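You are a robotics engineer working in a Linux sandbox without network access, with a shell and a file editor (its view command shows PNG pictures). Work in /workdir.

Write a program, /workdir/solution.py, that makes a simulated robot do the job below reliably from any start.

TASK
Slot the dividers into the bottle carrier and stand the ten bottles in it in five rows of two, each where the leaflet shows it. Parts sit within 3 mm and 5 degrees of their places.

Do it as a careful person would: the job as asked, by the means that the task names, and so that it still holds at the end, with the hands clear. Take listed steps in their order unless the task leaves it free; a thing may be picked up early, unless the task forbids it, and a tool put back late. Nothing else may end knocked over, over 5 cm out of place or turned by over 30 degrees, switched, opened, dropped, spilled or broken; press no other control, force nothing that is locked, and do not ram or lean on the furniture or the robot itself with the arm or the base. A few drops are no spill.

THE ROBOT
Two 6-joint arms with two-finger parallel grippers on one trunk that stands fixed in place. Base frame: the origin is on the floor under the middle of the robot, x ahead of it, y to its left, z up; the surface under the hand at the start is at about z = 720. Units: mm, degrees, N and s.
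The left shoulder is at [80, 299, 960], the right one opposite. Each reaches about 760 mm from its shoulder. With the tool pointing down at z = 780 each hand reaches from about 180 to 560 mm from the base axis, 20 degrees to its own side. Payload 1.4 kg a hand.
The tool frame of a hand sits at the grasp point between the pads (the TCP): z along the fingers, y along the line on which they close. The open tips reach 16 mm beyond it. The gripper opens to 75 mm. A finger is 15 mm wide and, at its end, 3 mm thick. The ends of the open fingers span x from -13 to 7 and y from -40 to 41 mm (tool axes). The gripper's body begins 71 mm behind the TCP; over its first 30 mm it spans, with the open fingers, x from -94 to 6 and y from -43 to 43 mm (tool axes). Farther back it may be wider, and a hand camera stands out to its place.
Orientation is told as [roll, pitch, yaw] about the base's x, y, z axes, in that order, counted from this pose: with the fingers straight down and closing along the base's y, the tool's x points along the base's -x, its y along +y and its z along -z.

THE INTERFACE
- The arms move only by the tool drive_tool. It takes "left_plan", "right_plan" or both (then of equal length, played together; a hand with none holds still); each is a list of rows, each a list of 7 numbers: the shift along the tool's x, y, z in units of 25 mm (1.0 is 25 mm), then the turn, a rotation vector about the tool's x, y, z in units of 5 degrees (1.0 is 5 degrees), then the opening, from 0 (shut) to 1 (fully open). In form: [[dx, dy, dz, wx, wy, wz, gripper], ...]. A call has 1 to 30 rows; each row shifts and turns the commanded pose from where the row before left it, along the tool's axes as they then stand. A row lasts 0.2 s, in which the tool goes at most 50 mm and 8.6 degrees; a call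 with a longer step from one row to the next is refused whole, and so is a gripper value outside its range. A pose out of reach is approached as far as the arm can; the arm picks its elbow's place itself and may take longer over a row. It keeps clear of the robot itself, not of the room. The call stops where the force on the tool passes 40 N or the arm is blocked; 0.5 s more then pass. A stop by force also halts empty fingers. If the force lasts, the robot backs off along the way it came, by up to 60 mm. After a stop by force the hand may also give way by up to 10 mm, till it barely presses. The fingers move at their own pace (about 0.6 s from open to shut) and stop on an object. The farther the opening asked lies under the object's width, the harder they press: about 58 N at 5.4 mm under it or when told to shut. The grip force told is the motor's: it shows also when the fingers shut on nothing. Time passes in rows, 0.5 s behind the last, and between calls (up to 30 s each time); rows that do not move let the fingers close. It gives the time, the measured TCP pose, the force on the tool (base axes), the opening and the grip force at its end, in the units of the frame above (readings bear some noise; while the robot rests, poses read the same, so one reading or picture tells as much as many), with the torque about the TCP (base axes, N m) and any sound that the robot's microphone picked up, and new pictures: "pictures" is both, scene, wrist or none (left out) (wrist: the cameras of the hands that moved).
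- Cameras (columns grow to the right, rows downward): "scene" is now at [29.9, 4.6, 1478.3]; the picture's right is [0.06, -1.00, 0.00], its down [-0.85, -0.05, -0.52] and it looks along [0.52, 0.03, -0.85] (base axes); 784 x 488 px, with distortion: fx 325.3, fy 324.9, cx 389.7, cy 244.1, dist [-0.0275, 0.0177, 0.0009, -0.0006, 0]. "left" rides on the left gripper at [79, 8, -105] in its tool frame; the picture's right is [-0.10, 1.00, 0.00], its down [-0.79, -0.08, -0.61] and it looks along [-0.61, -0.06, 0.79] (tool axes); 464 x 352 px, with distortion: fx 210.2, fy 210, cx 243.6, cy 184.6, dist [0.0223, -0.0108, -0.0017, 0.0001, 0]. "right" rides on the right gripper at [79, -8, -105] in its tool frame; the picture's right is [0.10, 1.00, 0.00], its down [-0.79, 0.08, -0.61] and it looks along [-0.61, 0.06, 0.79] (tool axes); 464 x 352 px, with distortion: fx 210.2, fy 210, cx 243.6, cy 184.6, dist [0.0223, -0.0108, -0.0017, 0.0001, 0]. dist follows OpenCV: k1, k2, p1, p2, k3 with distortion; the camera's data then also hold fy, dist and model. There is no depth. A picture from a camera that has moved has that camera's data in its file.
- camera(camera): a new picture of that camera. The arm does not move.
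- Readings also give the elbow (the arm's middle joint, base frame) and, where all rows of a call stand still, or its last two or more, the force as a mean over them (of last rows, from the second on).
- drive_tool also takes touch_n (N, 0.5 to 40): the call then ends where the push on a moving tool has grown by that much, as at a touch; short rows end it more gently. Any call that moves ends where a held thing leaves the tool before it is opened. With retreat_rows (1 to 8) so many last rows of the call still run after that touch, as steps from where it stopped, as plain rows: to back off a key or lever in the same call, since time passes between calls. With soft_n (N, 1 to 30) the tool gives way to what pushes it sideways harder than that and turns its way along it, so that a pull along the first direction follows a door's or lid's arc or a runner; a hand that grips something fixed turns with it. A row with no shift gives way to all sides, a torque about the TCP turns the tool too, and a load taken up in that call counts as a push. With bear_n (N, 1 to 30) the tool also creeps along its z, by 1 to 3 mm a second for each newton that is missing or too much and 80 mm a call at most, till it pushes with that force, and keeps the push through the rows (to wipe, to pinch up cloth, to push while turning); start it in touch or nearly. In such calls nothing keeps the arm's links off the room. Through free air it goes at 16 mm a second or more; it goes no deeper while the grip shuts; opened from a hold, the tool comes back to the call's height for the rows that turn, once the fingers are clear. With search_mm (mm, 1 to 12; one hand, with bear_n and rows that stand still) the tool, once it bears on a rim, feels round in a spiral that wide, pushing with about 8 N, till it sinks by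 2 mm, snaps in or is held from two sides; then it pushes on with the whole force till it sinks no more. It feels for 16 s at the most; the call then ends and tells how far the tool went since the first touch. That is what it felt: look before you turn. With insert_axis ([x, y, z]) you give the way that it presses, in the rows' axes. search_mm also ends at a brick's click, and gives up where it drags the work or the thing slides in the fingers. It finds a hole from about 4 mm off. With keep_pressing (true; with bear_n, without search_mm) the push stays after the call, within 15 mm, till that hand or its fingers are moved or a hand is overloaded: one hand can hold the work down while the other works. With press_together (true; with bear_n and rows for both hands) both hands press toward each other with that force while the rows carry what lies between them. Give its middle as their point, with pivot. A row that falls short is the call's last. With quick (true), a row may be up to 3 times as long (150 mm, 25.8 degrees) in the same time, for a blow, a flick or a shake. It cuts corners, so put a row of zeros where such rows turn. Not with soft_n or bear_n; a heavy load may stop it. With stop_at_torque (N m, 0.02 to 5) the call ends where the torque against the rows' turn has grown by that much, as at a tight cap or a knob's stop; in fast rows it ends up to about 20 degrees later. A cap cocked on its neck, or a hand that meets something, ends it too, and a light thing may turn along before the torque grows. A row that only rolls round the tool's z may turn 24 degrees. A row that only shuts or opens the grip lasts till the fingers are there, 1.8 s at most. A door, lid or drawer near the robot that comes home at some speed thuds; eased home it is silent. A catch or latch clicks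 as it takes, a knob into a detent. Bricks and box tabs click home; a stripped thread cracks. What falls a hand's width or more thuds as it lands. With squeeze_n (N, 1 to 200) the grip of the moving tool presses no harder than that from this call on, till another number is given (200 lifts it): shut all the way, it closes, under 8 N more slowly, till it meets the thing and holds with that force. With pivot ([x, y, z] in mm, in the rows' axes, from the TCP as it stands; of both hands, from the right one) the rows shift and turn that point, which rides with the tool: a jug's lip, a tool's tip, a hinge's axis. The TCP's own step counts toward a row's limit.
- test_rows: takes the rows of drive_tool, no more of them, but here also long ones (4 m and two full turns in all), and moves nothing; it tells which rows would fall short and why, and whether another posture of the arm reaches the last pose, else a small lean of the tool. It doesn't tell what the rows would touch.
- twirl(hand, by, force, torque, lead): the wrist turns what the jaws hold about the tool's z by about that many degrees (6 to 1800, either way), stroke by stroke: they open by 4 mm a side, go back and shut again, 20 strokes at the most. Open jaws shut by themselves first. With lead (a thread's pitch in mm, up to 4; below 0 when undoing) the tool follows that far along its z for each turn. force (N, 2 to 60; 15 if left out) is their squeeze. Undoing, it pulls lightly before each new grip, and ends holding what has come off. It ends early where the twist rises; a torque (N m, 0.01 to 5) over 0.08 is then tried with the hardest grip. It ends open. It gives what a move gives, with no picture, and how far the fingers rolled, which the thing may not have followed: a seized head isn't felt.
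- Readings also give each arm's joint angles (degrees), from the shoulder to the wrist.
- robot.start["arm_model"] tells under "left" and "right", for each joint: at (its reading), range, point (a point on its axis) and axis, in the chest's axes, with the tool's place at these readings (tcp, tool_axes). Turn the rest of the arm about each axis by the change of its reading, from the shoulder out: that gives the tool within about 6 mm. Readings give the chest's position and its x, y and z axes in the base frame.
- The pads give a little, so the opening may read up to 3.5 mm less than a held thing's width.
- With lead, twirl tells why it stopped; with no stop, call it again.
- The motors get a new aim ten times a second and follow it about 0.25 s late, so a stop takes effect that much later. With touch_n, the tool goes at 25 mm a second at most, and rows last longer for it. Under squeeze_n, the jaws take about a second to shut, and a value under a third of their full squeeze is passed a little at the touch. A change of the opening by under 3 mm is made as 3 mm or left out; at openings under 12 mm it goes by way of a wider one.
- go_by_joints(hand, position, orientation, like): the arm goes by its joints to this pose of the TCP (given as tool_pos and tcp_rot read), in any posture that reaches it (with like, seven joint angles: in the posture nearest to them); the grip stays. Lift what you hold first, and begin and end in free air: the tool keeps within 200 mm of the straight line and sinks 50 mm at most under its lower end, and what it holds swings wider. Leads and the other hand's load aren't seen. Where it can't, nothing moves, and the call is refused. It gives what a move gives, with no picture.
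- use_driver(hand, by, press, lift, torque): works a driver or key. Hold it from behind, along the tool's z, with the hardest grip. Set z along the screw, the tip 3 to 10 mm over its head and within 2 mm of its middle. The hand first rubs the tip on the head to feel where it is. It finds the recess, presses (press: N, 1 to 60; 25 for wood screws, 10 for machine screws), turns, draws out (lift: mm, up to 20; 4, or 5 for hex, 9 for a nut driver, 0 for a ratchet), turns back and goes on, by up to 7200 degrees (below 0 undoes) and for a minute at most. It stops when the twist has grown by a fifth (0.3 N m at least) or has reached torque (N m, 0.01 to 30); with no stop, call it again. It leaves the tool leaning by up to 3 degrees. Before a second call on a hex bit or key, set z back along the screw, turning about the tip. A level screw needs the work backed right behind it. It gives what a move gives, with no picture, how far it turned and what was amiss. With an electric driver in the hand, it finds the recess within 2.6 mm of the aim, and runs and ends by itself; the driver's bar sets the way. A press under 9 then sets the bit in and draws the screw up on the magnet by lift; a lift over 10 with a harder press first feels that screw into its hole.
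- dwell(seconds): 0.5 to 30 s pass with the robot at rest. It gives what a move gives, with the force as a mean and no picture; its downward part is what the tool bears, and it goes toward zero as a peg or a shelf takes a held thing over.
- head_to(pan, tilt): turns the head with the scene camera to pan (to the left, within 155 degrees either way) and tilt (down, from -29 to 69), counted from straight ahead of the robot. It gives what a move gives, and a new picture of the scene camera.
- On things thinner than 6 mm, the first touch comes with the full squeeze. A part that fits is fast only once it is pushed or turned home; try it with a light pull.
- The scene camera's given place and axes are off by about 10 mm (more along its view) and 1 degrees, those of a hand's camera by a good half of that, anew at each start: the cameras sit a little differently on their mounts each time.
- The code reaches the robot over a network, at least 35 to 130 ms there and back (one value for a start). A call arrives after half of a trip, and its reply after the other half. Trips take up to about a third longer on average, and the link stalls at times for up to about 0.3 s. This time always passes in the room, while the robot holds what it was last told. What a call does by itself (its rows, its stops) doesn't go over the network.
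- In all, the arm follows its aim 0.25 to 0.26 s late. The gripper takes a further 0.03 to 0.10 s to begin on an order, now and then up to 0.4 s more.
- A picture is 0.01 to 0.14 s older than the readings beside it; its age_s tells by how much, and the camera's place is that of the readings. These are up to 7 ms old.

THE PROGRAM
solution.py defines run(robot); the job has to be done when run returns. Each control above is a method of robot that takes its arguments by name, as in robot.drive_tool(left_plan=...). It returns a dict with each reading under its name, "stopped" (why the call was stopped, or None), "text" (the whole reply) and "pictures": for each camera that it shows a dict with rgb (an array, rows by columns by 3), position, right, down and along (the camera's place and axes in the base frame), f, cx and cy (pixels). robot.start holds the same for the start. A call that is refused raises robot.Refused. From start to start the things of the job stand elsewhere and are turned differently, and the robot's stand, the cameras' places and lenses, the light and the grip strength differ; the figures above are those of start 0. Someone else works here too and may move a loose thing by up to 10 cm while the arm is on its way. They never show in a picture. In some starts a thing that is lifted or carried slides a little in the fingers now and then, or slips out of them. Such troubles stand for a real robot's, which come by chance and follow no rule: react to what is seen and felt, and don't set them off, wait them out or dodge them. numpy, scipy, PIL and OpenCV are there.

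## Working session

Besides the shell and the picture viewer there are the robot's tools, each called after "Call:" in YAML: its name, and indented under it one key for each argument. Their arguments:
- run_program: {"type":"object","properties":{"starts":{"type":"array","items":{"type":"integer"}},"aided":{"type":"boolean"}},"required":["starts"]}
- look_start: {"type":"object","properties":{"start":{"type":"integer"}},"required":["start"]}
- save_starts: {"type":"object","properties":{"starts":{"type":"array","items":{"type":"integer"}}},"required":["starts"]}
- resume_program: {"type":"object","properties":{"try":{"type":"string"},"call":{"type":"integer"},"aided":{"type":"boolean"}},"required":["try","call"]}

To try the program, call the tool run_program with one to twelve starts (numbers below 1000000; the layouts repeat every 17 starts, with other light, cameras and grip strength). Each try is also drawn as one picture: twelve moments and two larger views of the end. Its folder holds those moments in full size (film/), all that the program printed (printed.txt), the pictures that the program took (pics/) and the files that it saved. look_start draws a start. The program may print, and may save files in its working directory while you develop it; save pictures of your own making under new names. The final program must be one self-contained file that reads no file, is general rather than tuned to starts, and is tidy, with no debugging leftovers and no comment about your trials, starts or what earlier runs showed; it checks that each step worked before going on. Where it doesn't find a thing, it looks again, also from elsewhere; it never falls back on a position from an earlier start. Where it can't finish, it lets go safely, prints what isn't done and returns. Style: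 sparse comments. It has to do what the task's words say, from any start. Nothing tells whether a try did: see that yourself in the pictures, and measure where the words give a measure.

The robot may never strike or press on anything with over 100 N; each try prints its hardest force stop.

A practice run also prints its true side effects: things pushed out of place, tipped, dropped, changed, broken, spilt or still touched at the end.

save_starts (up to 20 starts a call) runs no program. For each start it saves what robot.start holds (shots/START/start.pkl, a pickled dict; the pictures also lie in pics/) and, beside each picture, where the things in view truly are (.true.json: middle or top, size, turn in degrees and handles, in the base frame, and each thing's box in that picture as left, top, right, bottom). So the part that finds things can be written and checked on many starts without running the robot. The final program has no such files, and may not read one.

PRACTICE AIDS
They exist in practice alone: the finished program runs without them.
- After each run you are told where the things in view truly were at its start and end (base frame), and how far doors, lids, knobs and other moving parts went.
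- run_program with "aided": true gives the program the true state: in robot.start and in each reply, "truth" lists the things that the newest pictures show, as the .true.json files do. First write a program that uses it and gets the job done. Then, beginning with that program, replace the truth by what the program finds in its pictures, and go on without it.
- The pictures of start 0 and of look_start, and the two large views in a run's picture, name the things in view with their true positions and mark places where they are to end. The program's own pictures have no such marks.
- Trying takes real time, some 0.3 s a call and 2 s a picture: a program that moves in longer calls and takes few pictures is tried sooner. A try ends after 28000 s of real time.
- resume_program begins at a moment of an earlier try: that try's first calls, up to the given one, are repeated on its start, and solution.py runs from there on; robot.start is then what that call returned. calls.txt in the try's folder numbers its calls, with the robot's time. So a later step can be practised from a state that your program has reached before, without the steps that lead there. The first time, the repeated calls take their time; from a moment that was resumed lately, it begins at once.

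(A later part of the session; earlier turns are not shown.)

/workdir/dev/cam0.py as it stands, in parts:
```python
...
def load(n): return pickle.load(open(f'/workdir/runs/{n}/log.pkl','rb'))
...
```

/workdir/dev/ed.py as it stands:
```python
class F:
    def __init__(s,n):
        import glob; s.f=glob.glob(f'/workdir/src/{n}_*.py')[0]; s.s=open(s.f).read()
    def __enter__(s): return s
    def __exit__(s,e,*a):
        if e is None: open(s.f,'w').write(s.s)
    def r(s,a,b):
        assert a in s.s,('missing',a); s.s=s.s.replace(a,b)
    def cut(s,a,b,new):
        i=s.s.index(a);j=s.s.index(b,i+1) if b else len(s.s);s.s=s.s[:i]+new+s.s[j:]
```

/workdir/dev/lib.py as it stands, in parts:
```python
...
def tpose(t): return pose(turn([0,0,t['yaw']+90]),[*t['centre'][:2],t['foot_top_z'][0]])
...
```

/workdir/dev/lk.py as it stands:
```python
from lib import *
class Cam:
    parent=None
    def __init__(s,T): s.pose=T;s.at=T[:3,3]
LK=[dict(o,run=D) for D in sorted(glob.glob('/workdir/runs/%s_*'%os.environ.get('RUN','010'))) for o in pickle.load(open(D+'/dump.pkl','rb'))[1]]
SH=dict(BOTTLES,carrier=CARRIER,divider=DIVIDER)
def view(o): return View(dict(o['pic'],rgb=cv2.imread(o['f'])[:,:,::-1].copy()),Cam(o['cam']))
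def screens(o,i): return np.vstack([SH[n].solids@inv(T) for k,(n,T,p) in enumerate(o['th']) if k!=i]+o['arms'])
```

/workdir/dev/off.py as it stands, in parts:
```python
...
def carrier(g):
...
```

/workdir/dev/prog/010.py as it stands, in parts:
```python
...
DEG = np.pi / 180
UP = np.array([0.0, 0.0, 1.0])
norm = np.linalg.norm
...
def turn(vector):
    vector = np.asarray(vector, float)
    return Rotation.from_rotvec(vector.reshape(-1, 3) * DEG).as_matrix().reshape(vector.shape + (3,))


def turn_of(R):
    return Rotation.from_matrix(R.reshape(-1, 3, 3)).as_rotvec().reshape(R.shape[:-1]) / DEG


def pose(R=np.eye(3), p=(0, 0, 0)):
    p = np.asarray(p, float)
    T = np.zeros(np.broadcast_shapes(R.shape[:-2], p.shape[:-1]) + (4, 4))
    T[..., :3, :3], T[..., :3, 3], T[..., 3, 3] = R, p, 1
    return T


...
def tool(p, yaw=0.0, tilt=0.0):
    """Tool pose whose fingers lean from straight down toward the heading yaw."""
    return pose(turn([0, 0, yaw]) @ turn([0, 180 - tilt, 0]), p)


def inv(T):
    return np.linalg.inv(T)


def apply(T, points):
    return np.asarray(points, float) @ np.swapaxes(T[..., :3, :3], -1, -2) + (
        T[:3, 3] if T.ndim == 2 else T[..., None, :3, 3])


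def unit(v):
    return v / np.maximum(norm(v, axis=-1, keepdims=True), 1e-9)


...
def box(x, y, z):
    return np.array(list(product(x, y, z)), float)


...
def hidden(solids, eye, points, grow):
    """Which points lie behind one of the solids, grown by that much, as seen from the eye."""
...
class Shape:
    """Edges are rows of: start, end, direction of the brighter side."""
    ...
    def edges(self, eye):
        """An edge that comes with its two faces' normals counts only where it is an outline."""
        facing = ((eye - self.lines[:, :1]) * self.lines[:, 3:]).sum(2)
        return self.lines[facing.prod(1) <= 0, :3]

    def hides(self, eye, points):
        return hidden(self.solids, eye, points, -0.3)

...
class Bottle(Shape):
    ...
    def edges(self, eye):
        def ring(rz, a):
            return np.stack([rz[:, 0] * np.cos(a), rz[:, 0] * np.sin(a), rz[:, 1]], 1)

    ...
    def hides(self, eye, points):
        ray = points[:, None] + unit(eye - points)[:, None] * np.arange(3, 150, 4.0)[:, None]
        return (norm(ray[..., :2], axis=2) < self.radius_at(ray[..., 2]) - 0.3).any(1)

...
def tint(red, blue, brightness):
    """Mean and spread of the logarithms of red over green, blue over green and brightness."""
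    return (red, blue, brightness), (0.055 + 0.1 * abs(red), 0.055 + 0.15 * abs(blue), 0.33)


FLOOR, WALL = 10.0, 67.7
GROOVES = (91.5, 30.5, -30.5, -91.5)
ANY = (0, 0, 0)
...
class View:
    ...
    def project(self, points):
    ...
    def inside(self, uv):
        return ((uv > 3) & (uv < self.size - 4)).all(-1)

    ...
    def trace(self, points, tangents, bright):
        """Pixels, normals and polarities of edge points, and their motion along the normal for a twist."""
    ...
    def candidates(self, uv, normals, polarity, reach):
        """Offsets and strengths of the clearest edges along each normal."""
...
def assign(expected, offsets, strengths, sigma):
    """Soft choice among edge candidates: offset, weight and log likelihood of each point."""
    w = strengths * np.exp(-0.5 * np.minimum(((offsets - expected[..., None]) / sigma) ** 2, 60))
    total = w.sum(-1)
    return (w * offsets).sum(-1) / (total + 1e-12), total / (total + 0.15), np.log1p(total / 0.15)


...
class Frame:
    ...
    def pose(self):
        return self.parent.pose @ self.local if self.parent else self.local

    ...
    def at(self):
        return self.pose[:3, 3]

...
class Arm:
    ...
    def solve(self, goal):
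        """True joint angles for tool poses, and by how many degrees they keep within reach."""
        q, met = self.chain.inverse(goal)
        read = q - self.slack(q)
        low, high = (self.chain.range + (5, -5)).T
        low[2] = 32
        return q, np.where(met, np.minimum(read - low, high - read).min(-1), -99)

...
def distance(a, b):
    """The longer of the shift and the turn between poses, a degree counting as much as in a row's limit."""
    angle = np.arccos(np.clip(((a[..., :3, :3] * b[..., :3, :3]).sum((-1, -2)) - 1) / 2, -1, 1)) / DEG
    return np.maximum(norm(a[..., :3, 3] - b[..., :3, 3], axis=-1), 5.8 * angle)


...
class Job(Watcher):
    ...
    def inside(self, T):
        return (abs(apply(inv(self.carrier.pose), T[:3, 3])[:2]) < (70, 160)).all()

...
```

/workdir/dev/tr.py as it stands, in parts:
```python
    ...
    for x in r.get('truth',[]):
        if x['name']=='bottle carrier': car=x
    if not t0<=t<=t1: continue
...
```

View /workdir/v/m.png

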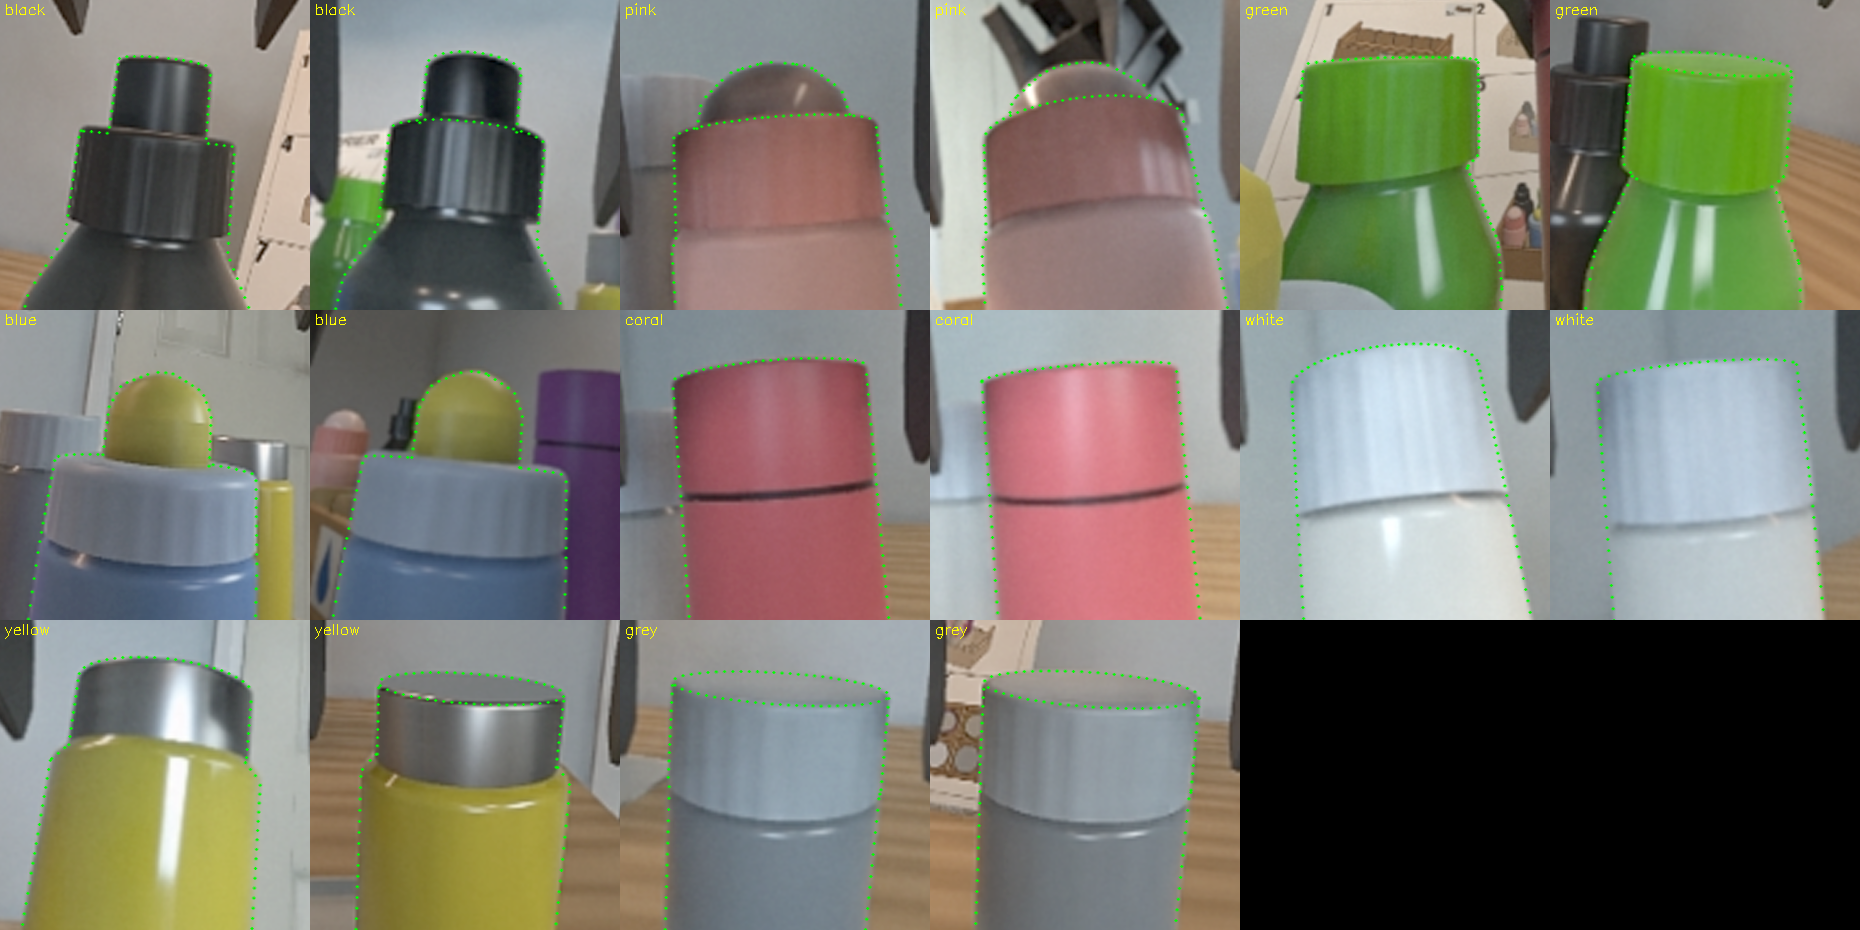

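```bash
cd /workdir/dev && python - <<'E'
from ed import F
with F('b') as f:
    f.r('''    def __init__(self, profile, neck, colour):
        self.profile = np.array([(0, 0)] + profile + [(0, profile[-1][1] + 0.01)], float)
''','''    def __init__(self, profile, seams, neck, weight, colour):
        self.profile = np.array([(0, 0)] + profile + [(0, profile[-1][1] + 0.01)], float)
        self.seams, self.weight = np.array(seams, float).reshape(-1, 3), weight
''')
    f.cut('''        if p[-2, 0] > 10:''','''    def hides(self, eye, points):
        ray''','''        i, k = np.nonzero(rim)
        lines.append([ring(p[i + 1], toward + a[k] + s * 3.75 * DEG) for s in (-1, 1)])
        lines = [np.stack([u, v, 0 * u], 1) for u, v in lines]
        for seam in self.seams:
            face = min(np.searchsorted(p[:, 1], seam[1]), len(seen)) - 1
            shown = seen[face] & (np.cos(a) > 0.45) & (seen[-1] | (seam[1] < self.height - 3))
            angles = toward + a[seen[-1] if seam[1] >= self.height else shown]
            u, v = (ring(np.tile(seam, (len(angles), 1)), angles + s * 3.75 * DEG) for s in (-1, 1))
            lines.append(np.stack([u, v, 0 * u + seam[2] * UP], 1))
        return np.vstack(lines)

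''')
    f.r('''    round = False
    spins = (0, 180)
''','''    round = False
    spins = (0, 180)
    weight = 0.35
''')
    f.r('155)], 131,','155)], [], 131, 1.8,');f.r('135.6)], 112,','135.6)], [], 112, 0.85,');f.r('WAISTED, 141,','WAISTED, [], 141, 1.8,');f.r('138.7)], 110,','138.7)], [], 110, 1.8,')
    f.r('FLASK, 142,','FLASK, [], 142, 2.65,');f.r('150)], 141,','150)], [], 141, 2.1,');f.r('121.7)], 117,','121.7)], [], 117, 1.65,');f.r('125.8)], 120,','125.8)], [], 120, 1.65,')
E
cat > ba.py <<'E'
from lk import *
from multiprocessing import Pool
CP=dict(lx=70,l0=13.4,l1=60.7,ly=23.5,ox=70,oz=68.5,ix=59.8,iz=68.5,sx=3.8,sz=37,fx=70,fy=160,fz=0,bo=158.7,bi=151.3,bt=101.2,bb=85,eo=160,ei=150,ez=60,ex=43,cx=70,cy=160,dy=150,gx=59.8,gw=2.9,g1=91.5,g2=30.5)
def carrier_lines(p):
    P=type('P',(),dict(zip(CP,p)));G=(P.g1,P.g2,-P.g2,-P.g1);stops=(153,)+GROOVES+(-153,)
    e=[((-P.lx,-21,P.l0),(-P.lx,21,P.l0),UP),((-P.lx,-21,P.l1),(-P.lx,21,P.l1),-UP)]
    for s in(-1,1):
        x,y=np.array([s,0,0]),np.array([0,s,0])
        e+=[((P.ox*s,-147,P.oz),(P.ox*s,147,P.oz),-x),((P.sx*s,-147,P.sz),(P.sx*s,147,P.sz),-x),((P.fx*s,-157,P.fz),(P.fx*s,157,P.fz)),((-67,P.fy*s,P.fz),(67,P.fy*s,P.fz)),((-P.lx,P.ly*s,15),(-P.lx,P.ly*s,59),-y)]
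        e+=[((P.ix*s,a-8,P.iz),(P.ix*s,b+8,P.iz),x) for a,b in zip(stops,stops[1:])]
        for t in(-1,1):
            face,bar=(P.eo if t>0 else P.ei)*s,(P.bo if t>0 else P.bi)*s
            e+=[((-65,bar,P.bt),(65,bar,P.bt),ANY,t*y,UP),((-40,bar,P.bb),(40,bar,P.bb),ANY,t*y,-UP),((-40,face,P.ez),(40,face,P.ez)),((-P.ex,face,63),(-P.ex,face,80)),((P.ex,face,63),(P.ex,face,80)),
                ((P.cx*t,P.cy*s,3),(P.cx*t,P.cy*s,81),ANY,(t,0,0),y),((P.cx*t,P.dy*s,72),(P.cx*t,P.dy*s,83),ANY,(t,0,0),-y)]
            e+=[((P.gx*s,g+P.gw*t,14),(P.gx*s,g+P.gw*t,60),(0,t,0)) for g in G]
    return np.array([list(x)+[(0,0,0)]*(5-len(x)) for x in e],float)
DP=dict(ty=2.7,tz=72,ex=62.5,ez=71.5,sx=63,sy=2.7,fy=2.7,fz=0,nx=5.3)
def divider_lines(p):
    P=type('P',(),dict(zip(DP,p)));e=[]
    for s in(-1,1):
        e+=[((-57,P.ty*s,P.tz),(57,P.ty*s,P.tz),(0,-s,0)),((P.ex*s,-1,P.ez),(P.ex*s,1,P.ez),ANY,(s,0,0),UP)]
        for t in(-1,1): e+=[((P.sx*t,P.sy*s,8),(P.sx*t,P.sy*s,66),ANY,(t,0,0),(0,s,0)),((10*t,P.fy*s,P.fz),(56*t,P.fy*s,P.fz)),((P.nx*t,P.sy*s,6),(P.nx*t,P.sy*s,28),ANY,(-t,0,0),(0,s,0))]
    return np.array([list(x)+[(0,0,0)]*(5-len(x)) for x in e],float)
BP={'black':([(22.5,0),(25.6,2.5),(25.8,41.2),(24,48),(24.1,66.2),(25.6,72.3),(25.8,92.6),(24.8,102),(16.5,115),(18.7,115.5),(18.7,136.5),(11.7,137),(11.7,154),(10.7,155)],[]),
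'pink':([(22,0),(25.9,3),(26.2,92.8),(24.9,96),(24.5,117.8),(23,119.5),(19,119.6),(17.1,127.4),(11,133.2),(3.9,135.6)],[]),
'green':([(23,0),(25.1,3.5),(24.9,27.5),(21.5,57.7),(22.3,72),(24.7,93.8),(23.9,103.7),(16,123),(19.3,124),(19.3,147.6),(18.3,148.6)],[(19,148.2,0)]),
'blue':([(22.5,0),(24.8,2.9),(24.9,95),(24.2,99),(24.2,115.5),(22.5,117.2),(13,117.3),(12.8,129.5),(10.3,134.9),(2.9,138.7)],[(24.3,99,0)]),
'coral':([(22,0),(23.4,2.9),(23.4,150.5),(22.4,151.5)],[(23.4,122,1),(23.4,120.3,-1),(19.5,152,0)]),
'white':([(21.4,0),(24.3,3.3),(24.4,116),(24.1,120),(24.1,149),(23,150)],[(24.2,118,1)]),
'yellow':([(21,0),(24.8,2.6),(25,99.8),(21.6,104),(21.6,121),(20.8,121.8)],[(21.3,121.4,0)]),
'grey':([(23,0),(25,3.9),(25.1,100),(25.3,103.2),(25.3,124.8),(24.2,126)],[(25.3,102,1)])}
GR=dict(lilac='green',purple='coral')
import copy
def make(g,p):
    if g in('carrier','divider'):
        s=copy.copy(SH[g]);s.lines=(carrier_lines if g=='carrier' else divider_lines)(p);s.hides=lambda e,x:hidden(s.solids,e,x,-1.2);return s
    n=len(BP[g][0]);q=p.reshape(-1,2);return Bottle([tuple(x) for x in q[:n]],[(*x,b[2]) for x,b in zip(q[n:],BP[g][1])],100,1,None)
P0=dict(carrier=np.array(list(CP.values()),float),divider=np.array(list(DP.values()),float),**{g:np.array(a+[x[:2] for x in b],float).ravel() for g,(a,b) in BP.items()})
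# views and rest poses
V=[];POS={};last={}
for o in LK:
    if not o['truth'] or o['t']>{'3':540,'4':715}.get(o['run'][-1],999): continue
    key=(o['run'],o['k']);o['it']=[]
    if key in last and (distance(last[key]['cam'],o['cam'])<15 and o['t']-last[key]['t']<(60 if o['k']=='scene' else 25)): continue
    last[key]=o
    car=[t for t in o['truth'] if t['name']=='bottle carrier']
    if car: last[o['run']]=tpose(car[0])
    if o['run'] not in last: continue
    G=last[o['run']]@inv(o['th'][0][1]);A=[];Bb=[];W=[]
    for i,(n,T,par) in enumerate(o['th']):
        m=[t for t in o['truth'] if n in t['name'] and 'tray' not in t['name'] and 'leaf' not in t['name'] and t['tilt']==0 and norm(tpose(t)[:3,3]-(G@T)[:3,3])<14]
        if par in('left','right') or not m: continue
        k=(o['run'],n,tuple(m[0]['centre']));POS[k]=tpose(m[0]);o['it'].append((i,GR.get(n,n),k))
        A.append(POS[k][:3,3]-(G@T)[:3,3]);W.append(norm(T[:3,3]+UP*90-o['cam'][:3,3])**-4)
    if len(o['it'])<3: continue
    o['scr']={i:screens(o,i) for i,_,_ in o['it']};o['cam0']=o['cam'];o['cam']=pose(p=np.average(A,0,W))@G@o['cam'];V.append(o)
print(len(V),len(POS));POS0=dict(POS);P=dict(P0);idx={};N=0
for k,n in [(g,len(p)) for g,p in P.items()]+[(k,4) for k in POS]: idx[k]=np.arange(N,N+n);N+=n
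def one(vi):
    o=V[vi];v=view(o)
    for rnd,sig in enumerate(SIG):
        full=rnd==len(SIG)-1;rows=[];c=v.camera.at
        for i,g,k in o['it']:
            T=POS[k];eye=apply(inv(T),c);L=S[g][0].edges(eye);a,b=L[:,0],L[:,1]
            ends=np.r_[0,np.cumsum(norm(unit(a-eye)-unit(b-eye),axis=1)*v.picture['f']/4+1e-9)];at=np.interp(np.arange(.5,ends[-1]),ends,np.arange(len(ends)));j=at.astype(int);f=(at-j)[:,None]
            l=a[j]*(1-f)+b[j]*f;X=apply(T,l);ok=v.inside(v.project(X))
            ok[ok]=~S[g][0].hides(eye,l[ok])&~hidden(o['scr'][i],o['cam0'][:3,3],apply(o['cam0']@inv(v.camera.pose),X[ok]),2.5)
            if ok.sum()<8: continue
            j,f=j[ok],f[ok];R=T[:3,:3];uv,nn,pol,D=v.trace(X[ok],unit(b-a)[j]@R.T,L[j,2]@R.T)
            m,w,_=assign(np.zeros(len(uv)),*v.candidates(uv,nn,pol,int(3+2*sig)),sig)
            Jc=-np.c_[D[:,:3],np.cross(X[ok]-c,D[:,:3])*DEG];Js=[]
            if full:
                for s in S[g][1:]:
                    L2=s.edges(eye);d=(L2-L)*1e4 if L2.shape==L.shape else 0*L
                    Js.append((((d[j,0]*(1-f)+d[j,1]*f)@R.T)*D[:,:3]).sum(1)*(abs(d).max()<300))
                Js+=[*D[:,:3].T,np.cross(X[ok]-T[:3,3],D[:,:3])[:,2]*DEG*(g in('carrier','divider'))]
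            rows.append((g,np.r_[idx[g],idx[k]],np.array(Js).T,Jc,m,w))
        Hc=np.diag([.02]*3+[.5]*3)+sum(r[3].T*r[5]@r[3] for r in rows);gc=sum((r[3].T*r[5]@r[4] for r in rows),np.zeros(6));dc=np.linalg.solve(Hc,gc)
        v.camera=Cam(pose(turn(dc[3:])@v.camera.pose[:3,:3],c+dc[:3]))
    if not rows: return v.camera.pose,None
    u=np.unique(np.concatenate([r[1] for r in rows]));H=np.zeros((len(u),len(u)));g_=np.zeros(len(u));C=np.zeros((len(u),6))
    for g,ii,J,Jc,m,w in rows:
        k=np.searchsorted(u,ii);H[np.ix_(k,k)]+=J.T*w@J;g_[k]+=J.T*w@m;C[k]+=J.T*w@Jc
    return v.camera.pose,(u,H-C@np.linalg.solve(Hc,C.T),g_-C@dc,[(r[0],len(r[5]),r[5].sum(),(r[5]*r[4]**2).sum()) for r in rows])
for it in range(8):
    S={g:[make(g,p+d) for d in np.vstack([0*p,1e-4*np.eye(len(p))])] for g,p in P.items()};SIG=(3,2,1.5,1) if it==0 else (1,.8) if it<4 else (.7,.7)
    with Pool(2) as pool: out=pool.map(one,range(len(V)),20)
    H=np.zeros((N,N));g_=np.zeros(N);st={g:np.zeros(3) for g in P}
    for o,(cam,r) in zip(V,out):
        o['cam']=cam
        if r is None or sum(x[2] for x in r[3])<.55*sum(x[1] for x in r[3]): continue
        H[np.ix_(r[0],r[0])]+=r[1];g_[r[0]]+=r[2]
        for x in r[3]: st[x[0]]+=x[1:]
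    H*=.1;g_*=.1
    for g in P:
        w=np.ones(len(P[g]))
        if g in BP: w[1]=1e4
        H[idx[g],idx[g]]+=w;g_[idx[g]]-=w*(P[g]-P0[g])
    for k in POS:
        w=np.array([11,11,200 if POS0[k][2,3] in(720,730) else 40,11]);H[idx[k],idx[k]]+=w;g_[idx[k]]-=w*np.r_[(POS[k]-POS0[k])[:3,3],turn_of(POS[k][:3,:3]@POS0[k][:3,:3].T)[2]]
    d=np.linalg.solve(H,g_)
    for g in P:
        P[g]=P[g]+d[idx[g]]
        if g in BP:
            n=len(BP[g][0])
            for i in range(1,n): P[g][2*i+1]=max(P[g][2*i+1],P[g][2*i-1]+.1)
            if g=='coral': P[g][-1]=max(P[g][-1],P[g][2*n-1]+.1)
    for k in POS: POS[k]=pose(turn(UP*d[idx[k]][3])@POS[k][:3,:3],POS[k][:3,3]+d[idx[k]][:3])
    print(it,' '.join('%s %.2f/%.2f'%(g[:4],s[1]/s[0],(s[2]/s[1])**.5) for g,s in st.items()),'pos rms',np.std([(POS[k]-POS0[k])[:3,3] for k in POS],0),flush=True)
print(dict(zip(CP,P['carrier'].round(1))));print(dict(zip(DP,P['divider'].round(1))))
for g in BP: print(g,[tuple(x) for x in P[g].reshape(-1,2).round(1).tolist()])
print({g:np.mean([POS[k][2,3]-POS0[k][2,3] for k in POS if k[1]==g]).round(2) for g in SH})
pickle.dump(POS,open('pos.pkl','wb'))
E
time python ba.py
```

```text
908 139
0 carr 0.71/0.63 divi 0.73/0.61 blac 0.71/0.59 pink 0.79/0.49 gree 0.78/0.51 blue 0.77/0.54 cora 0.70/0.69 whit 0.74/0.54 yell 0.79/0.54 grey 0.76/0.53 pos rms [0.12 0.13 0.02]
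1 carr 0.71/0.42 divi 0.74/0.40 blac 0.72/0.42 pink 0.79/0.34 gree 0.77/0.39 blue 0.77/0.39 cora 0.76/0.47 whit 0.74/0.34 yell 0.78/0.44 grey 0.76/0.39 pos rms [0.13 0.15 0.02]
2 carr 0.71/0.39 divi 0.75/0.38 blac 0.73/0.39 pink 0.79/0.32 gree 0.77/0.37 blue 0.78/0.38 cora 0.77/0.41 whit 0.75/0.31 yell 0.78/0.43 grey 0.76/0.37 pos rms [0.13 0.15 0.02]
3 carr 0.71/0.39 divi 0.75/0.38 blac 0.73/0.38 pink 0.79/0.32 gree 0.77/0.37 blue 0.78/0.37 cora 0.77/0.41 whit 0.75/0.31 yell 0.78/0.43 grey 0.76/0.37 pos rms [0.14 0.15 0.02]
4 carr 0.70/0.36 divi 0.74/0.36 blac 0.72/0.36 pink 0.78/0.30 gree 0.77/0.36 blue 0.77/0.36 cora 0.76/0.38 whit 0.74/0.29 yell 0.77/0.42 grey 0.75/0.35 pos rms [0.14 0.15 0.02]
5 carr 0.70/0.36 divi 0.74/0.36 blac 0.72/0.36 pink 0.78/0.30 gree 0.77/0.36 blue 0.78/0.35 cora 0.76/0.38 whit 0.74/0.29 yell 0.77/0.41 grey 0.75/0.35 pos rms [0.14 0.15 0.02]
6 carr 0.70/0.36 divi 0.74/0.36 blac 0.72/0.36 pink 0.78/0.30 gree 0.76/0.36 blue 0.78/0.35 cora 0.76/0.38 whit 0.74/0.29 yell 0.77/0.41 grey 0.75/0.35 pos rms [0.14 0.15 0.02]
7 carr 0.70/0.36 divi 0.74/0.36 blac 0.72/0.36 pink 0.78/0.30 gree 0.77/0.36 blue 0.78/0.35 cora 0.76/0.38 whit 0.74/0.29 yell 0.77/0.41 grey 0.75/0.35 pos rms [0.14 0.15 0.02]
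{'lx': 70.2, 'l0': 15.7, 'l1': 62.0, 'ly': 23.1, 'ox': 69.9, 'oz': 68.7, 'ix': 60.2, 'iz': 69.2, 'sx': 3.5, 'sz': 38.7, 'fx': 69.4, 'fy': 160.5, 'fz': 2.2, 'bo': 158.5, 'bi': 151.8, 'bt': 101.1, 'bb': 85.5, 'eo': 159.7, 'ei': 150.3, 'ez': 61.0, 'ex': 42.3, 'cx': 69.6, 'cy': 160.0, 'dy': 150.2, 'gx': 60.0, 'gw': 3.3, 'g1': 91.6, 'g2': 30.5}
{'ty': 2.5, 'tz': 71.0, 'ex': 61.9, 'ez': 70.8, 'sx': 63.3, 'sy': 2.3, 'fy': 2.0, 'fz': -1.3, 'nx': 5.0}
black [(22.5, 0.0), (25.3, 1.9), (25.6, 41.2), (24.6, 48.0), (24.4, 66.4), (25.5, 72.5), (25.9, 92.9), (24.9, 100.8), (15.6, 115.4), (18.9, 117.1), (18.8, 136.5), (11.9, 137.6), (11.9, 153.1), (10.9, 154.1)]
pink [(22.2, -0.0), (26.0, 2.9), (26.0, 93.5), (24.6, 96.3), (24.3, 117.9), (23.2, 119.3), (19.0, 119.6), (16.9, 126.7), (11.0, 132.4), (3.5, 135.0)]
green [(24.1, -0.0), (24.6, 3.6), (24.5, 27.3), (21.4, 57.4), (22.7, 72.0), (24.9, 95.2), (24.0, 102.7), (16.0, 123.6), (19.4, 124.2), (19.3, 146.8), (18.5, 148.1), (18.4, 147.8)]
blue [(23.0, -0.0), (24.8, 2.8), (25.0, 95.1), (24.5, 99.1), (24.3, 115.5), (22.8, 117.1), (13.0, 117.3), (12.8, 129.4), (9.6, 134.8), (3.2, 138.1), (23.0, 98.6)]
coral [(22.8, 0.0), (23.3, 2.9), (23.4, 150.4), (22.5, 151.4), (23.3, 125.4), (23.7, 123.5), (19.8, 151.8)]
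white [(20.9, 0.0), (23.9, 2.5), (24.0, 115.8), (24.5, 119.0), (24.3, 148.0), (23.0, 149.5), (24.8, 117.6)]
yellow [(21.1, -0.0), (24.3, 1.5), (24.9, 99.8), (21.9, 104.0), (21.8, 120.7), (21.1, 121.2), (21.5, 120.7)]
grey [(24.3, 0.0), (24.8, 3.9), (25.3, 100.0), (25.3, 103.2), (25.2, 124.2), (24.0, 125.2), (25.6, 101.4)]
{'black': 0.01, 'pink': -0.0, 'green': 0.01, 'blue': -0.01, 'coral': 0.0, 'lilac': -0.02, 'purple': 0.0, 'white': -0.01, 'yellow': -0.01, 'grey': -0.01, 'carrier': 0.01, 'divider': 0.0}
real	3m30.254s
user	6m33.030s
sys	0m15.741s
```

```bash
cd /workdir && awk '$1>=495 && $1<=505' runs/010_start5/out.txt | grep -v -E "  look" | cut -c1-250; python dev/tr.py 010_start5 coral 496 510;  awk '$1>=560 && $1<=570' runs/010_start8/out.txt | grep -v -E "  look" | cut -c1-190; grep -E "PICK|STOOD" runs/010_start8/out.txt | awk '$1>540 && $1<700' | cut -c1-150; python dev/tr.py 010_start8 lilac 562 575; python - <<'E'
import pickle
for n,k,r in pickle.load(open('/workdir/runs/010_start5/calls.pkl','rb')):
    if not isinstance(r,str) and r.get('stopped'): print(r['text'][:420]); print([x for x in r])
E
```

```text
497.1    follow left 5 None need [0.38 1.37 1.41 2.44 1.18 0.9 ] short [ 0.   -0.    0.16  0.73  0.02 -0.26] way [-1  1  1 -1  1 -1] err [-1.2  -0.28 -1.14]
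497.1   shot 126 call 445
497.1    steer [ 0.31 -1.87  1.16 -0.58 -0.48  0.01]
499.0   gripped 46.3 46.79 54.9
501.2    follow left 6 coral need [ 0.    2.21  1.91 -0.83  0.   -0.  ] short [ 0.    0.1   1.01 -1.61  0.   -0.  ] way [ 0 -1 -1  1  0  0] err [ -9.6   -3.13 -11.41]
501.2     locate left 0 0 0.0
501.2     locate left 1.2 10 0.86
501.2   shot 127 call 450
501.2   hold 0.83 slid [ 2.15 -0.4   0.89] [-0.4  -0.61  0.  ] w 46.3
501.2 STAND coral
501.2   travel left room [13.7  16.04] via [349.25 485.49 887.78] [ 432.34   28.37 1132.61] [597.73  21.59 962.61] lack 0.0 0.0 0.0
504.1 REPLY drive_tool stopped in row 7 (left hand): the held thing left the tool; the commanded pose is now the measured one {'stopped in row 7 (left hand)': 'the held thing left the tool; the commanded pose is now the measured one'}
504.9 TROUBLE stopped in row 7 (left hand): the held thing left the tool; the commanded pose is now the measured one

444 497.1 l 7 tcp [383.4 481.  884.9] F [0.  0.1 0.2] w 74.5 | true [-246.8  462.1] foot 720.0 tilt 0 
446 499.0 l 1 tcp [383.6 481.1 885.2] F [ 1.2  0.  -0.8] w 46.3 
447 501.2 l 8 tcp [373.6 477.9 908.7] F [-1.6 -0.5 -3.2] w 46.3 | true [-261.4  457.1] foot 744.0 tilt 2 
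451 504.1 l 30 tcp [460.8 389.8 964. ] F [-2.3  0.3 -0.5] w 0.0 
453 505.7 l 1 tcp [460.3 390.3 964.3] F [-0.9 -0.2 -1.5] w 11.0 
454 507.9 l 8 tcp [ 458.9  390.4 1006.8] F [0.3 0.6 0.8] w 11.0 
562.3    follow right 22 None need [0.32 1.14 0.86 1.46 1.1  0.89] short [-0.07 -0.01 -0.08 -0.39  0.16 -0.32] way [-1  1  1 -1  1  1] err [ 0.75 -0.11  0.51]
562.3   shot 152 call 511
562.3    steer [-0.99 -2.24 -0.58 -0.9   0.21 -0.01]
565.2    follow right 6 None need [0.   1.2  0.91 1.11 1.44 1.08] short [ 0.    0.05 -0.01 -0.65  0.46  0.14] way [ 0  1  1 -1  1 -1] err [2.19 0.56 2.35]
565.2   shot 153 call 513
565.2    steer [-1.84 -1.5  -2.05 -0.4   0.61 -0.47]
566.9   gripped 36.9 38.66 50.4
569.0 REPLY drive_tool stopped in row 8 (right hand): the held thing left the tool; the commanded pose is now the measured one {'stopped in row 8 (right hand)': 'the held thing left the tool
569.8 TROUBLE stopped in row 8 (right hand): the held thing left the tool; the commanded pose is now the measured one
549.9 STOOD coral [-4.11  1.89 -0.53] true [-4.19  2.21  0.25] tilt 0 abs [-0.57 14.74 -0.56]
556.9 PICK lilac [ 579.6  -418.51  722.88] right merit 20.26 at [ -2.95   0.52 141.  ] tilt 56.0
589.3 PICK lilac [ 577.03 -410.94  722.9 ] right merit 20.03 at [ -2.6   1.5 141. ] tilt 56.0
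633.9 STOOD lilac [-2.23 -0.06 -0.9 ] true [-1.37  0.81 -0.2 ] tilt 0 abs [-1.29 12.58 -0.45]
637.3 PICK purple [ 480.3  -253.96  723.01] right merit 21.89 at [ -2.95  -0.52 142.  ] tilt 63.0
679.1 STOOD purple [-2.81 -0.31 -0.95] true [-3.14  0.06  0.25] tilt 0 abs [ 1.01 15.04 -0.86]
683.6 PICK white [447.32 589.59 719.22] left merit 18.85 at [ -2.3   -1.93 141.  ] tilt 70.0

508 562.3 r 24 tcp [ 574.  -426.7  897.8] F [-1.3  0.3 -1.3] w 68.4 | true [ -46.  -442.2] foot 724.0 tilt 0 
512 565.2 r 8 tcp [ 574.6 -428.1  861.7] F [-0.4 -0.3 -0.5] w 68.4 | true [ -46.  -442.2] foot 724.0 tilt 0 
514 566.9 r 1 tcp [ 574.7 -428.5  861.9] F [-1.4  0.9  0.4] w 36.9 
515 569.0 r 8 tcp [ 579.6 -429.5  905.2] F [ 1.4 -0.4 -0.5] w 0.0 
517 570.6 r 1 tcp [ 579.7 -429.2  904.9] F [ 0.1 -0.9  0.1] w 11.1 
518 572.8 r 8 tcp [ 583.  -429.1  949.8] F [ 0.9 -0.7 -0.8] w 11.1 
time_s: 504.1
left_tool_pos: [460.8, 389.8, 964.0]
left_tcp_rot: [-3.4, -59.1, 46.1]
left_ft_force: [-2.3, 0.3, -0.5]
left_moment: [-0.04, -0.03, -0.03]
left_gripper_width: 0.0
left_gripper_force: 39.1
left_joint angles: [-1.9, -0.6, 0.0, 125.5, 3.1, 123.7, 25.5]
left_elbow: [77.1, 300.9, 1223.9]
right_tool_pos: [538.4, -170.9, 941.8]
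right_tcp_rot: [-1.2, -40.2, 70.0]
right_ft_force: [-0.8, -0.1, -0.8]
right_moment:
['stopped', 'text', 'time_s', 'left_tool_pos', 'left_tcp_rot', 'left_ft_force', 'left_moment', 'left_gripper_width', 'left_gripper_force', 'left_joint angles', 'left_elbow', 'right_tool_pos', 'right_tcp_rot', 'right_ft_force', 'right_moment', 'right_gripper_width', 'right_gripper_force', 'right_joint angles', 'right_elbow', "left joints allow a turn about the tool's z of", 'chest position', 'chest axes', 'head pan, tilt', 'stopped in row 7 (left hand)', 'truth', 'pictures']
```

```bash
cd /workdir && for n in yellow black grey blue pink; do echo $n $(for s in 14 3 5 8; do grep -A25 "PICK $n" runs/010_start$s/out.txt | grep -E "gripped" | tail -1 | awk '{print $3,$4"|"}'; done); done; cd dev && python - <<'E'
from ed import F
with F('b') as f:
    f.cut('FLOOR, WALL = ','# The leaflet','''FLOOR, WALL, HANDLE = 10.0, 69.0, 101.1
GROOVES = (91.5, 30.5, -30.5, -91.5)
ANY = (0, 0, 0)


def carrier_shape():
    """x points away from the labelled wall, y along the carrier."""
    edges = [((-70.2, -21, 15.7), (-70.2, 21, 15.7), UP), ((-70.2, -21, 62), (-70.2, 21, 62), -UP)]
    hulls = [box((-69.4, 69.4), (-160, 160), (2, FLOOR)), box((-3.5, 3.5), (-159, 159), (2, 38.7))]
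    stops = (153,) + GROOVES + (-153,)
    for s in (-1, 1):
        x, y = np.array([s, 0, 0]), np.array([0, s, 0])
        hulls += [box((60.2 * s, 69.6 * s), (-160, 160), (2, WALL)), box((-69.6, 69.6), (150.3 * s, 159.7 * s), (2, 61)),
                  box((-69.6, 69.6), (151.8 * s, 158.5 * s), (85.5, HANDLE))]
        edges += [((69.9 * s, -147, 68.7), (69.9 * s, 147, 68.7), -x), ((3.5 * s, -147, 38.7), (3.5 * s, 147, 38.7), -x),
                  ((69.4 * s, -157, 2.2), (69.4 * s, 157, 2.2)), ((-67, 160.5 * s, 2.2), (67, 160.5 * s, 2.2)),
                  ((-70.2, 23.1 * s, 17), (-70.2, 23.1 * s, 60), -y)]
        edges += [((60.2 * s, a - 8, 69.2), (60.2 * s, b + 8, 69.2), x) for a, b in zip(stops, stops[1:])]
        for t in (-1, 1):
            face, bar = (155 + 4.7 * t) * s, (155.15 + 3.35 * t) * s
            hulls.append(box((42.3 * t, 69.6 * t), (150.3 * s, 159.7 * s), (2, 85.5)))
            edges += [((-65, bar, HANDLE), (65, bar, HANDLE), ANY, t * y, UP),
                      ((-40, bar, 85.5), (40, bar, 85.5), ANY, t * y, -UP), ((-40, face, 61), (40, face, 61)),
                      ((-42.3, face, 63), (-42.3, face, 80)), ((42.3, face, 63), (42.3, face, 80)),
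                      ((69.6 * t, 160 * s, 3), (69.6 * t, 160 * s, 81), ANY, (t, 0, 0), y),
                      ((69.6 * t, 150.2 * s, 72), (69.6 * t, 150.2 * s, 83), ANY, (t, 0, 0), -y)]
            edges += [((60 * s, g + 3.3 * t, 14), (60 * s, g + 3.3 * t, 60), (0, t, 0)) for g in GROOVES]
    return Shape(hulls, edges, tint(0.28, -0.4, 0), box((-65, 65), (-122, -61, 0, 61, 122), (WALL,)))


def divider_shape():
    """x points along the divider, whose origin is the middle of its foot."""
    edges = []
    for s in (-1, 1):
        y = 2.4 * s
        edges += [((-57, y, 71), (57, y, 71), (0, -s, 0)), ((62 * s, -1, 70.9), (62 * s, 1, 70.9), ANY, (s, 0, 0), UP)]
        for t in (-1, 1):
            edges += [((63.3 * t, y, 8), (63.3 * t, y, 66), ANY, (t, 0, 0), (0, s, 0)), ((10 * t, y, -0.8), (56 * t, y, -0.8)),
                      ((5 * t, y, 6), (5 * t, y, 28), ANY, (-t, 0, 0), (0, s, 0))]
    paint = np.vstack([box((-48, -24, 0, 24, 48), (-2.4, 2.4), (42, 60)), box((-48, -24, 0, 24, 48), (0,), (71,))])
    grips = [tool((x, 0, 61), 0, tilt) for x in (0, -20, -40) for tilt in range(0, 71, 5)]
    return Shape([box((-63.3, 63.3), (-2.4, 2.4), (0, 71))], edges, tint(0.22, -0.38, -0.1), paint, grips)


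CARRIER, DIVIDER = carrier_shape(), divider_shape()

# A bottle: profile as (radius, height), seams as (radius, height, brighter side), height to grip at, weight, colour.
WAISTED = ([(24, 0), (24.6, 3.6), (24.5, 27.3), (21.4, 57.4), (22.7, 72), (24.9, 95.2), (24, 102.7), (16, 123.6),
            (19.4, 124.2), (19.3, 146.8), (18.5, 148.1)], [(18.6, 147.9, 0)], 140, 1.8)
FLASK = ([(22.8, 0), (23.3, 2.9), (23.4, 150.4), (22.5, 151.4)], [(23.4, 125.4, 1), (23.6, 123.5, -1), (19.8, 151.8, 0)],
         141, 2.65)
BOTTLES = {
    "black": Bottle([(22.5, 0), (25.3, 1.9), (25.6, 41.2), (24.6, 48), (24.4, 66.4), (25.5, 72.5), (25.9, 92.9),
                     (24.9, 100.8), (15.6, 115.4), (18.9, 117.1), (18.8, 136.5), (11.9, 137.6), (11.9, 153.1),
                     (10.9, 154.1)], [], 131, 1.8, tint(0.01, -0.07, -1.1)),
    "pink": Bottle([(22.2, 0), (26, 2.9), (26, 93.5), (24.6, 96.3), (24.3, 117.9), (23.2, 119.3), (19, 119.6),
                    (16.9, 126.7), (11, 132.4), (3.5, 135)], [], 113, 0.85, tint(0.28, -0.06, 0)),
    "green": Bottle(*WAISTED, tint(-0.42, -0.93, -0.55)),
    "blue": Bottle([(23, 0), (24.8, 2.8), (25, 95.1), (24.5, 99.1), (24.3, 115.5), (22.8, 117.1), (13, 117.3),
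                    (12.8, 129.4), (9.6, 134.8), (3.2, 138.1)], [], 110, 1.8, tint(-0.22, 0.24, -0.25)),
    "coral": Bottle(*FLASK, tint(0.78, 0.01, 0)),
    "lilac": Bottle(*WAISTED, tint(0.12, 0.14, -0.35)),
    "purple": Bottle(*FLASK, tint(0.5, 0.58, -0.55)),
    "white": Bottle([(20.9, 0), (23.9, 2.5), (24, 115.8), (24.5, 119), (24.3, 148), (23, 149.5)], [(24.8, 117.6, 1)],
                    140, 2.1, tint(0, -0.04, -0.05)),
    "yellow": Bottle([(21.1, 0), (24.3, 1.5), (24.9, 99.8), (21.9, 104), (21.8, 120.7), (21.1, 121.2)], [(21.7, 120.8, 0)],
                     119, 1.65, tint(0.08, -0.83, -0.25)),
    "grey": Bottle([(24.3, 0), (24.8, 3.9), (25.3, 100), (25.2, 124.2), (24, 125.2)], [(25.6, 101.4, 1)],
                   119, 1.65, tint(-0.07, 0.03, -0.55)),
}

''')
with F('c') as f:
    f.r('''            U, s, _ = np.linalg.svd(J[:, used] @ vectors * np.sqrt(abs(values)), full_matrices=False)
            A = (U * s)[:, :14]
''','''            A = J[:, used] @ vectors * np.sqrt(abs(values))
            A = A @ np.linalg.eigh(A.T @ A)[1][:, -14:]
''')
E
cat t5.py
```

```text
yellow 46.3 43.24| 40.9 43.24| 41.4 43.24|
black 36.7 37.55| 36.8 37.55| 36.9 37.55| 35.7 37.55|
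grey 48.0 50.35| 47.9 50.35| 48.3 50.35|
blue 45.8 48.77| 46.4 48.77| 45.9 48.77| 46.5 48.77|
pink 45.8 48.94| 45.8 48.94| 45.6 48.94| 46.2 48.94|
# kinematic dry run with true poses and a perfect robot
from lib import *
class Fake:
    class Refused(Exception): pass
    def __init__(s,st):
        s.start=st;s.r=dict(st);s.n=0
        s.ch={h:Chain(st['arm_model'][h],shift(*st['chest position'])) for h in('left','right')}
        s.T={h:pose(Rotation.from_euler('xyz',st[h+'_tcp_rot'],degrees=True).as_matrix()@np.diag([-1,1,-1]),st[h+'_tool_pos']) for h in s.ch}
    def drive_tool(s,**k):
        for h in s.ch:
            for r in k.get(h+'_plan',[]):
                r=np.array(r);assert norm(r[:3])<=2 and norm(r[3:6])*5<=8.6,r
                s.T[h]=s.T[h]@pose(turn(r[3:6]*5),r[:3]*25);DBG['t']+=.2
            if h+'_plan' in k:
                s.r[h+'_tool_pos']=s.T[h][:3,3];s.r[h+'_tcp_rot']=Rotation.from_matrix(s.T[h][:3,:3]@np.diag([-1,1,-1])).as_euler('xyz',degrees=True)
                s.r[h+'_joint angles']=np.insert(s.ch[h].inverse(s.T[h])[0],2,0);s.r[h+'_gripper_width']=r[6]*75 or s.w
        DBG['t']+=.6;DBG['last']=s.r
        return s.r
class Dry(Job):
    def look(s,arms=None):
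        DBG['t']+=.4 if arms else 1
        return {t:.8 for t in s.things}
    def pick(s,t,plan): s.robot.w=t.shape.width(plan.pick);Job.pick(s,t,plan)
    def survey(s):
        D=list(s.dividers)
        for t in s.robot.start['truth']:
            n=t['name'];k=[b for b in s.bottles if b.name in n]
            th=s.carrier if n=='bottle carrier' else D.pop() if n=='divider' else k[0] if k else None
            if th: th.put(tpose(t),None,np.ones(6));th.known=True
        s.votes[:]=(GROUND[:,0]>340)&(GROUND[:,1]>-550)
        for t in s.robot.start['truth']:
            if 'tray' in t['name']: s.votes[(abs(apply(inv(tpose(t)),GROUND)[:,:2])<130).all(1)]=0
        for a in s.arms: s.lookout(a,2)
for n in sys.argv[1:]:
    t0=time.time();DBG['t']=0;Dry(Fake(shot(int(n)))).work();print('cpu',time.time()-t0)
```

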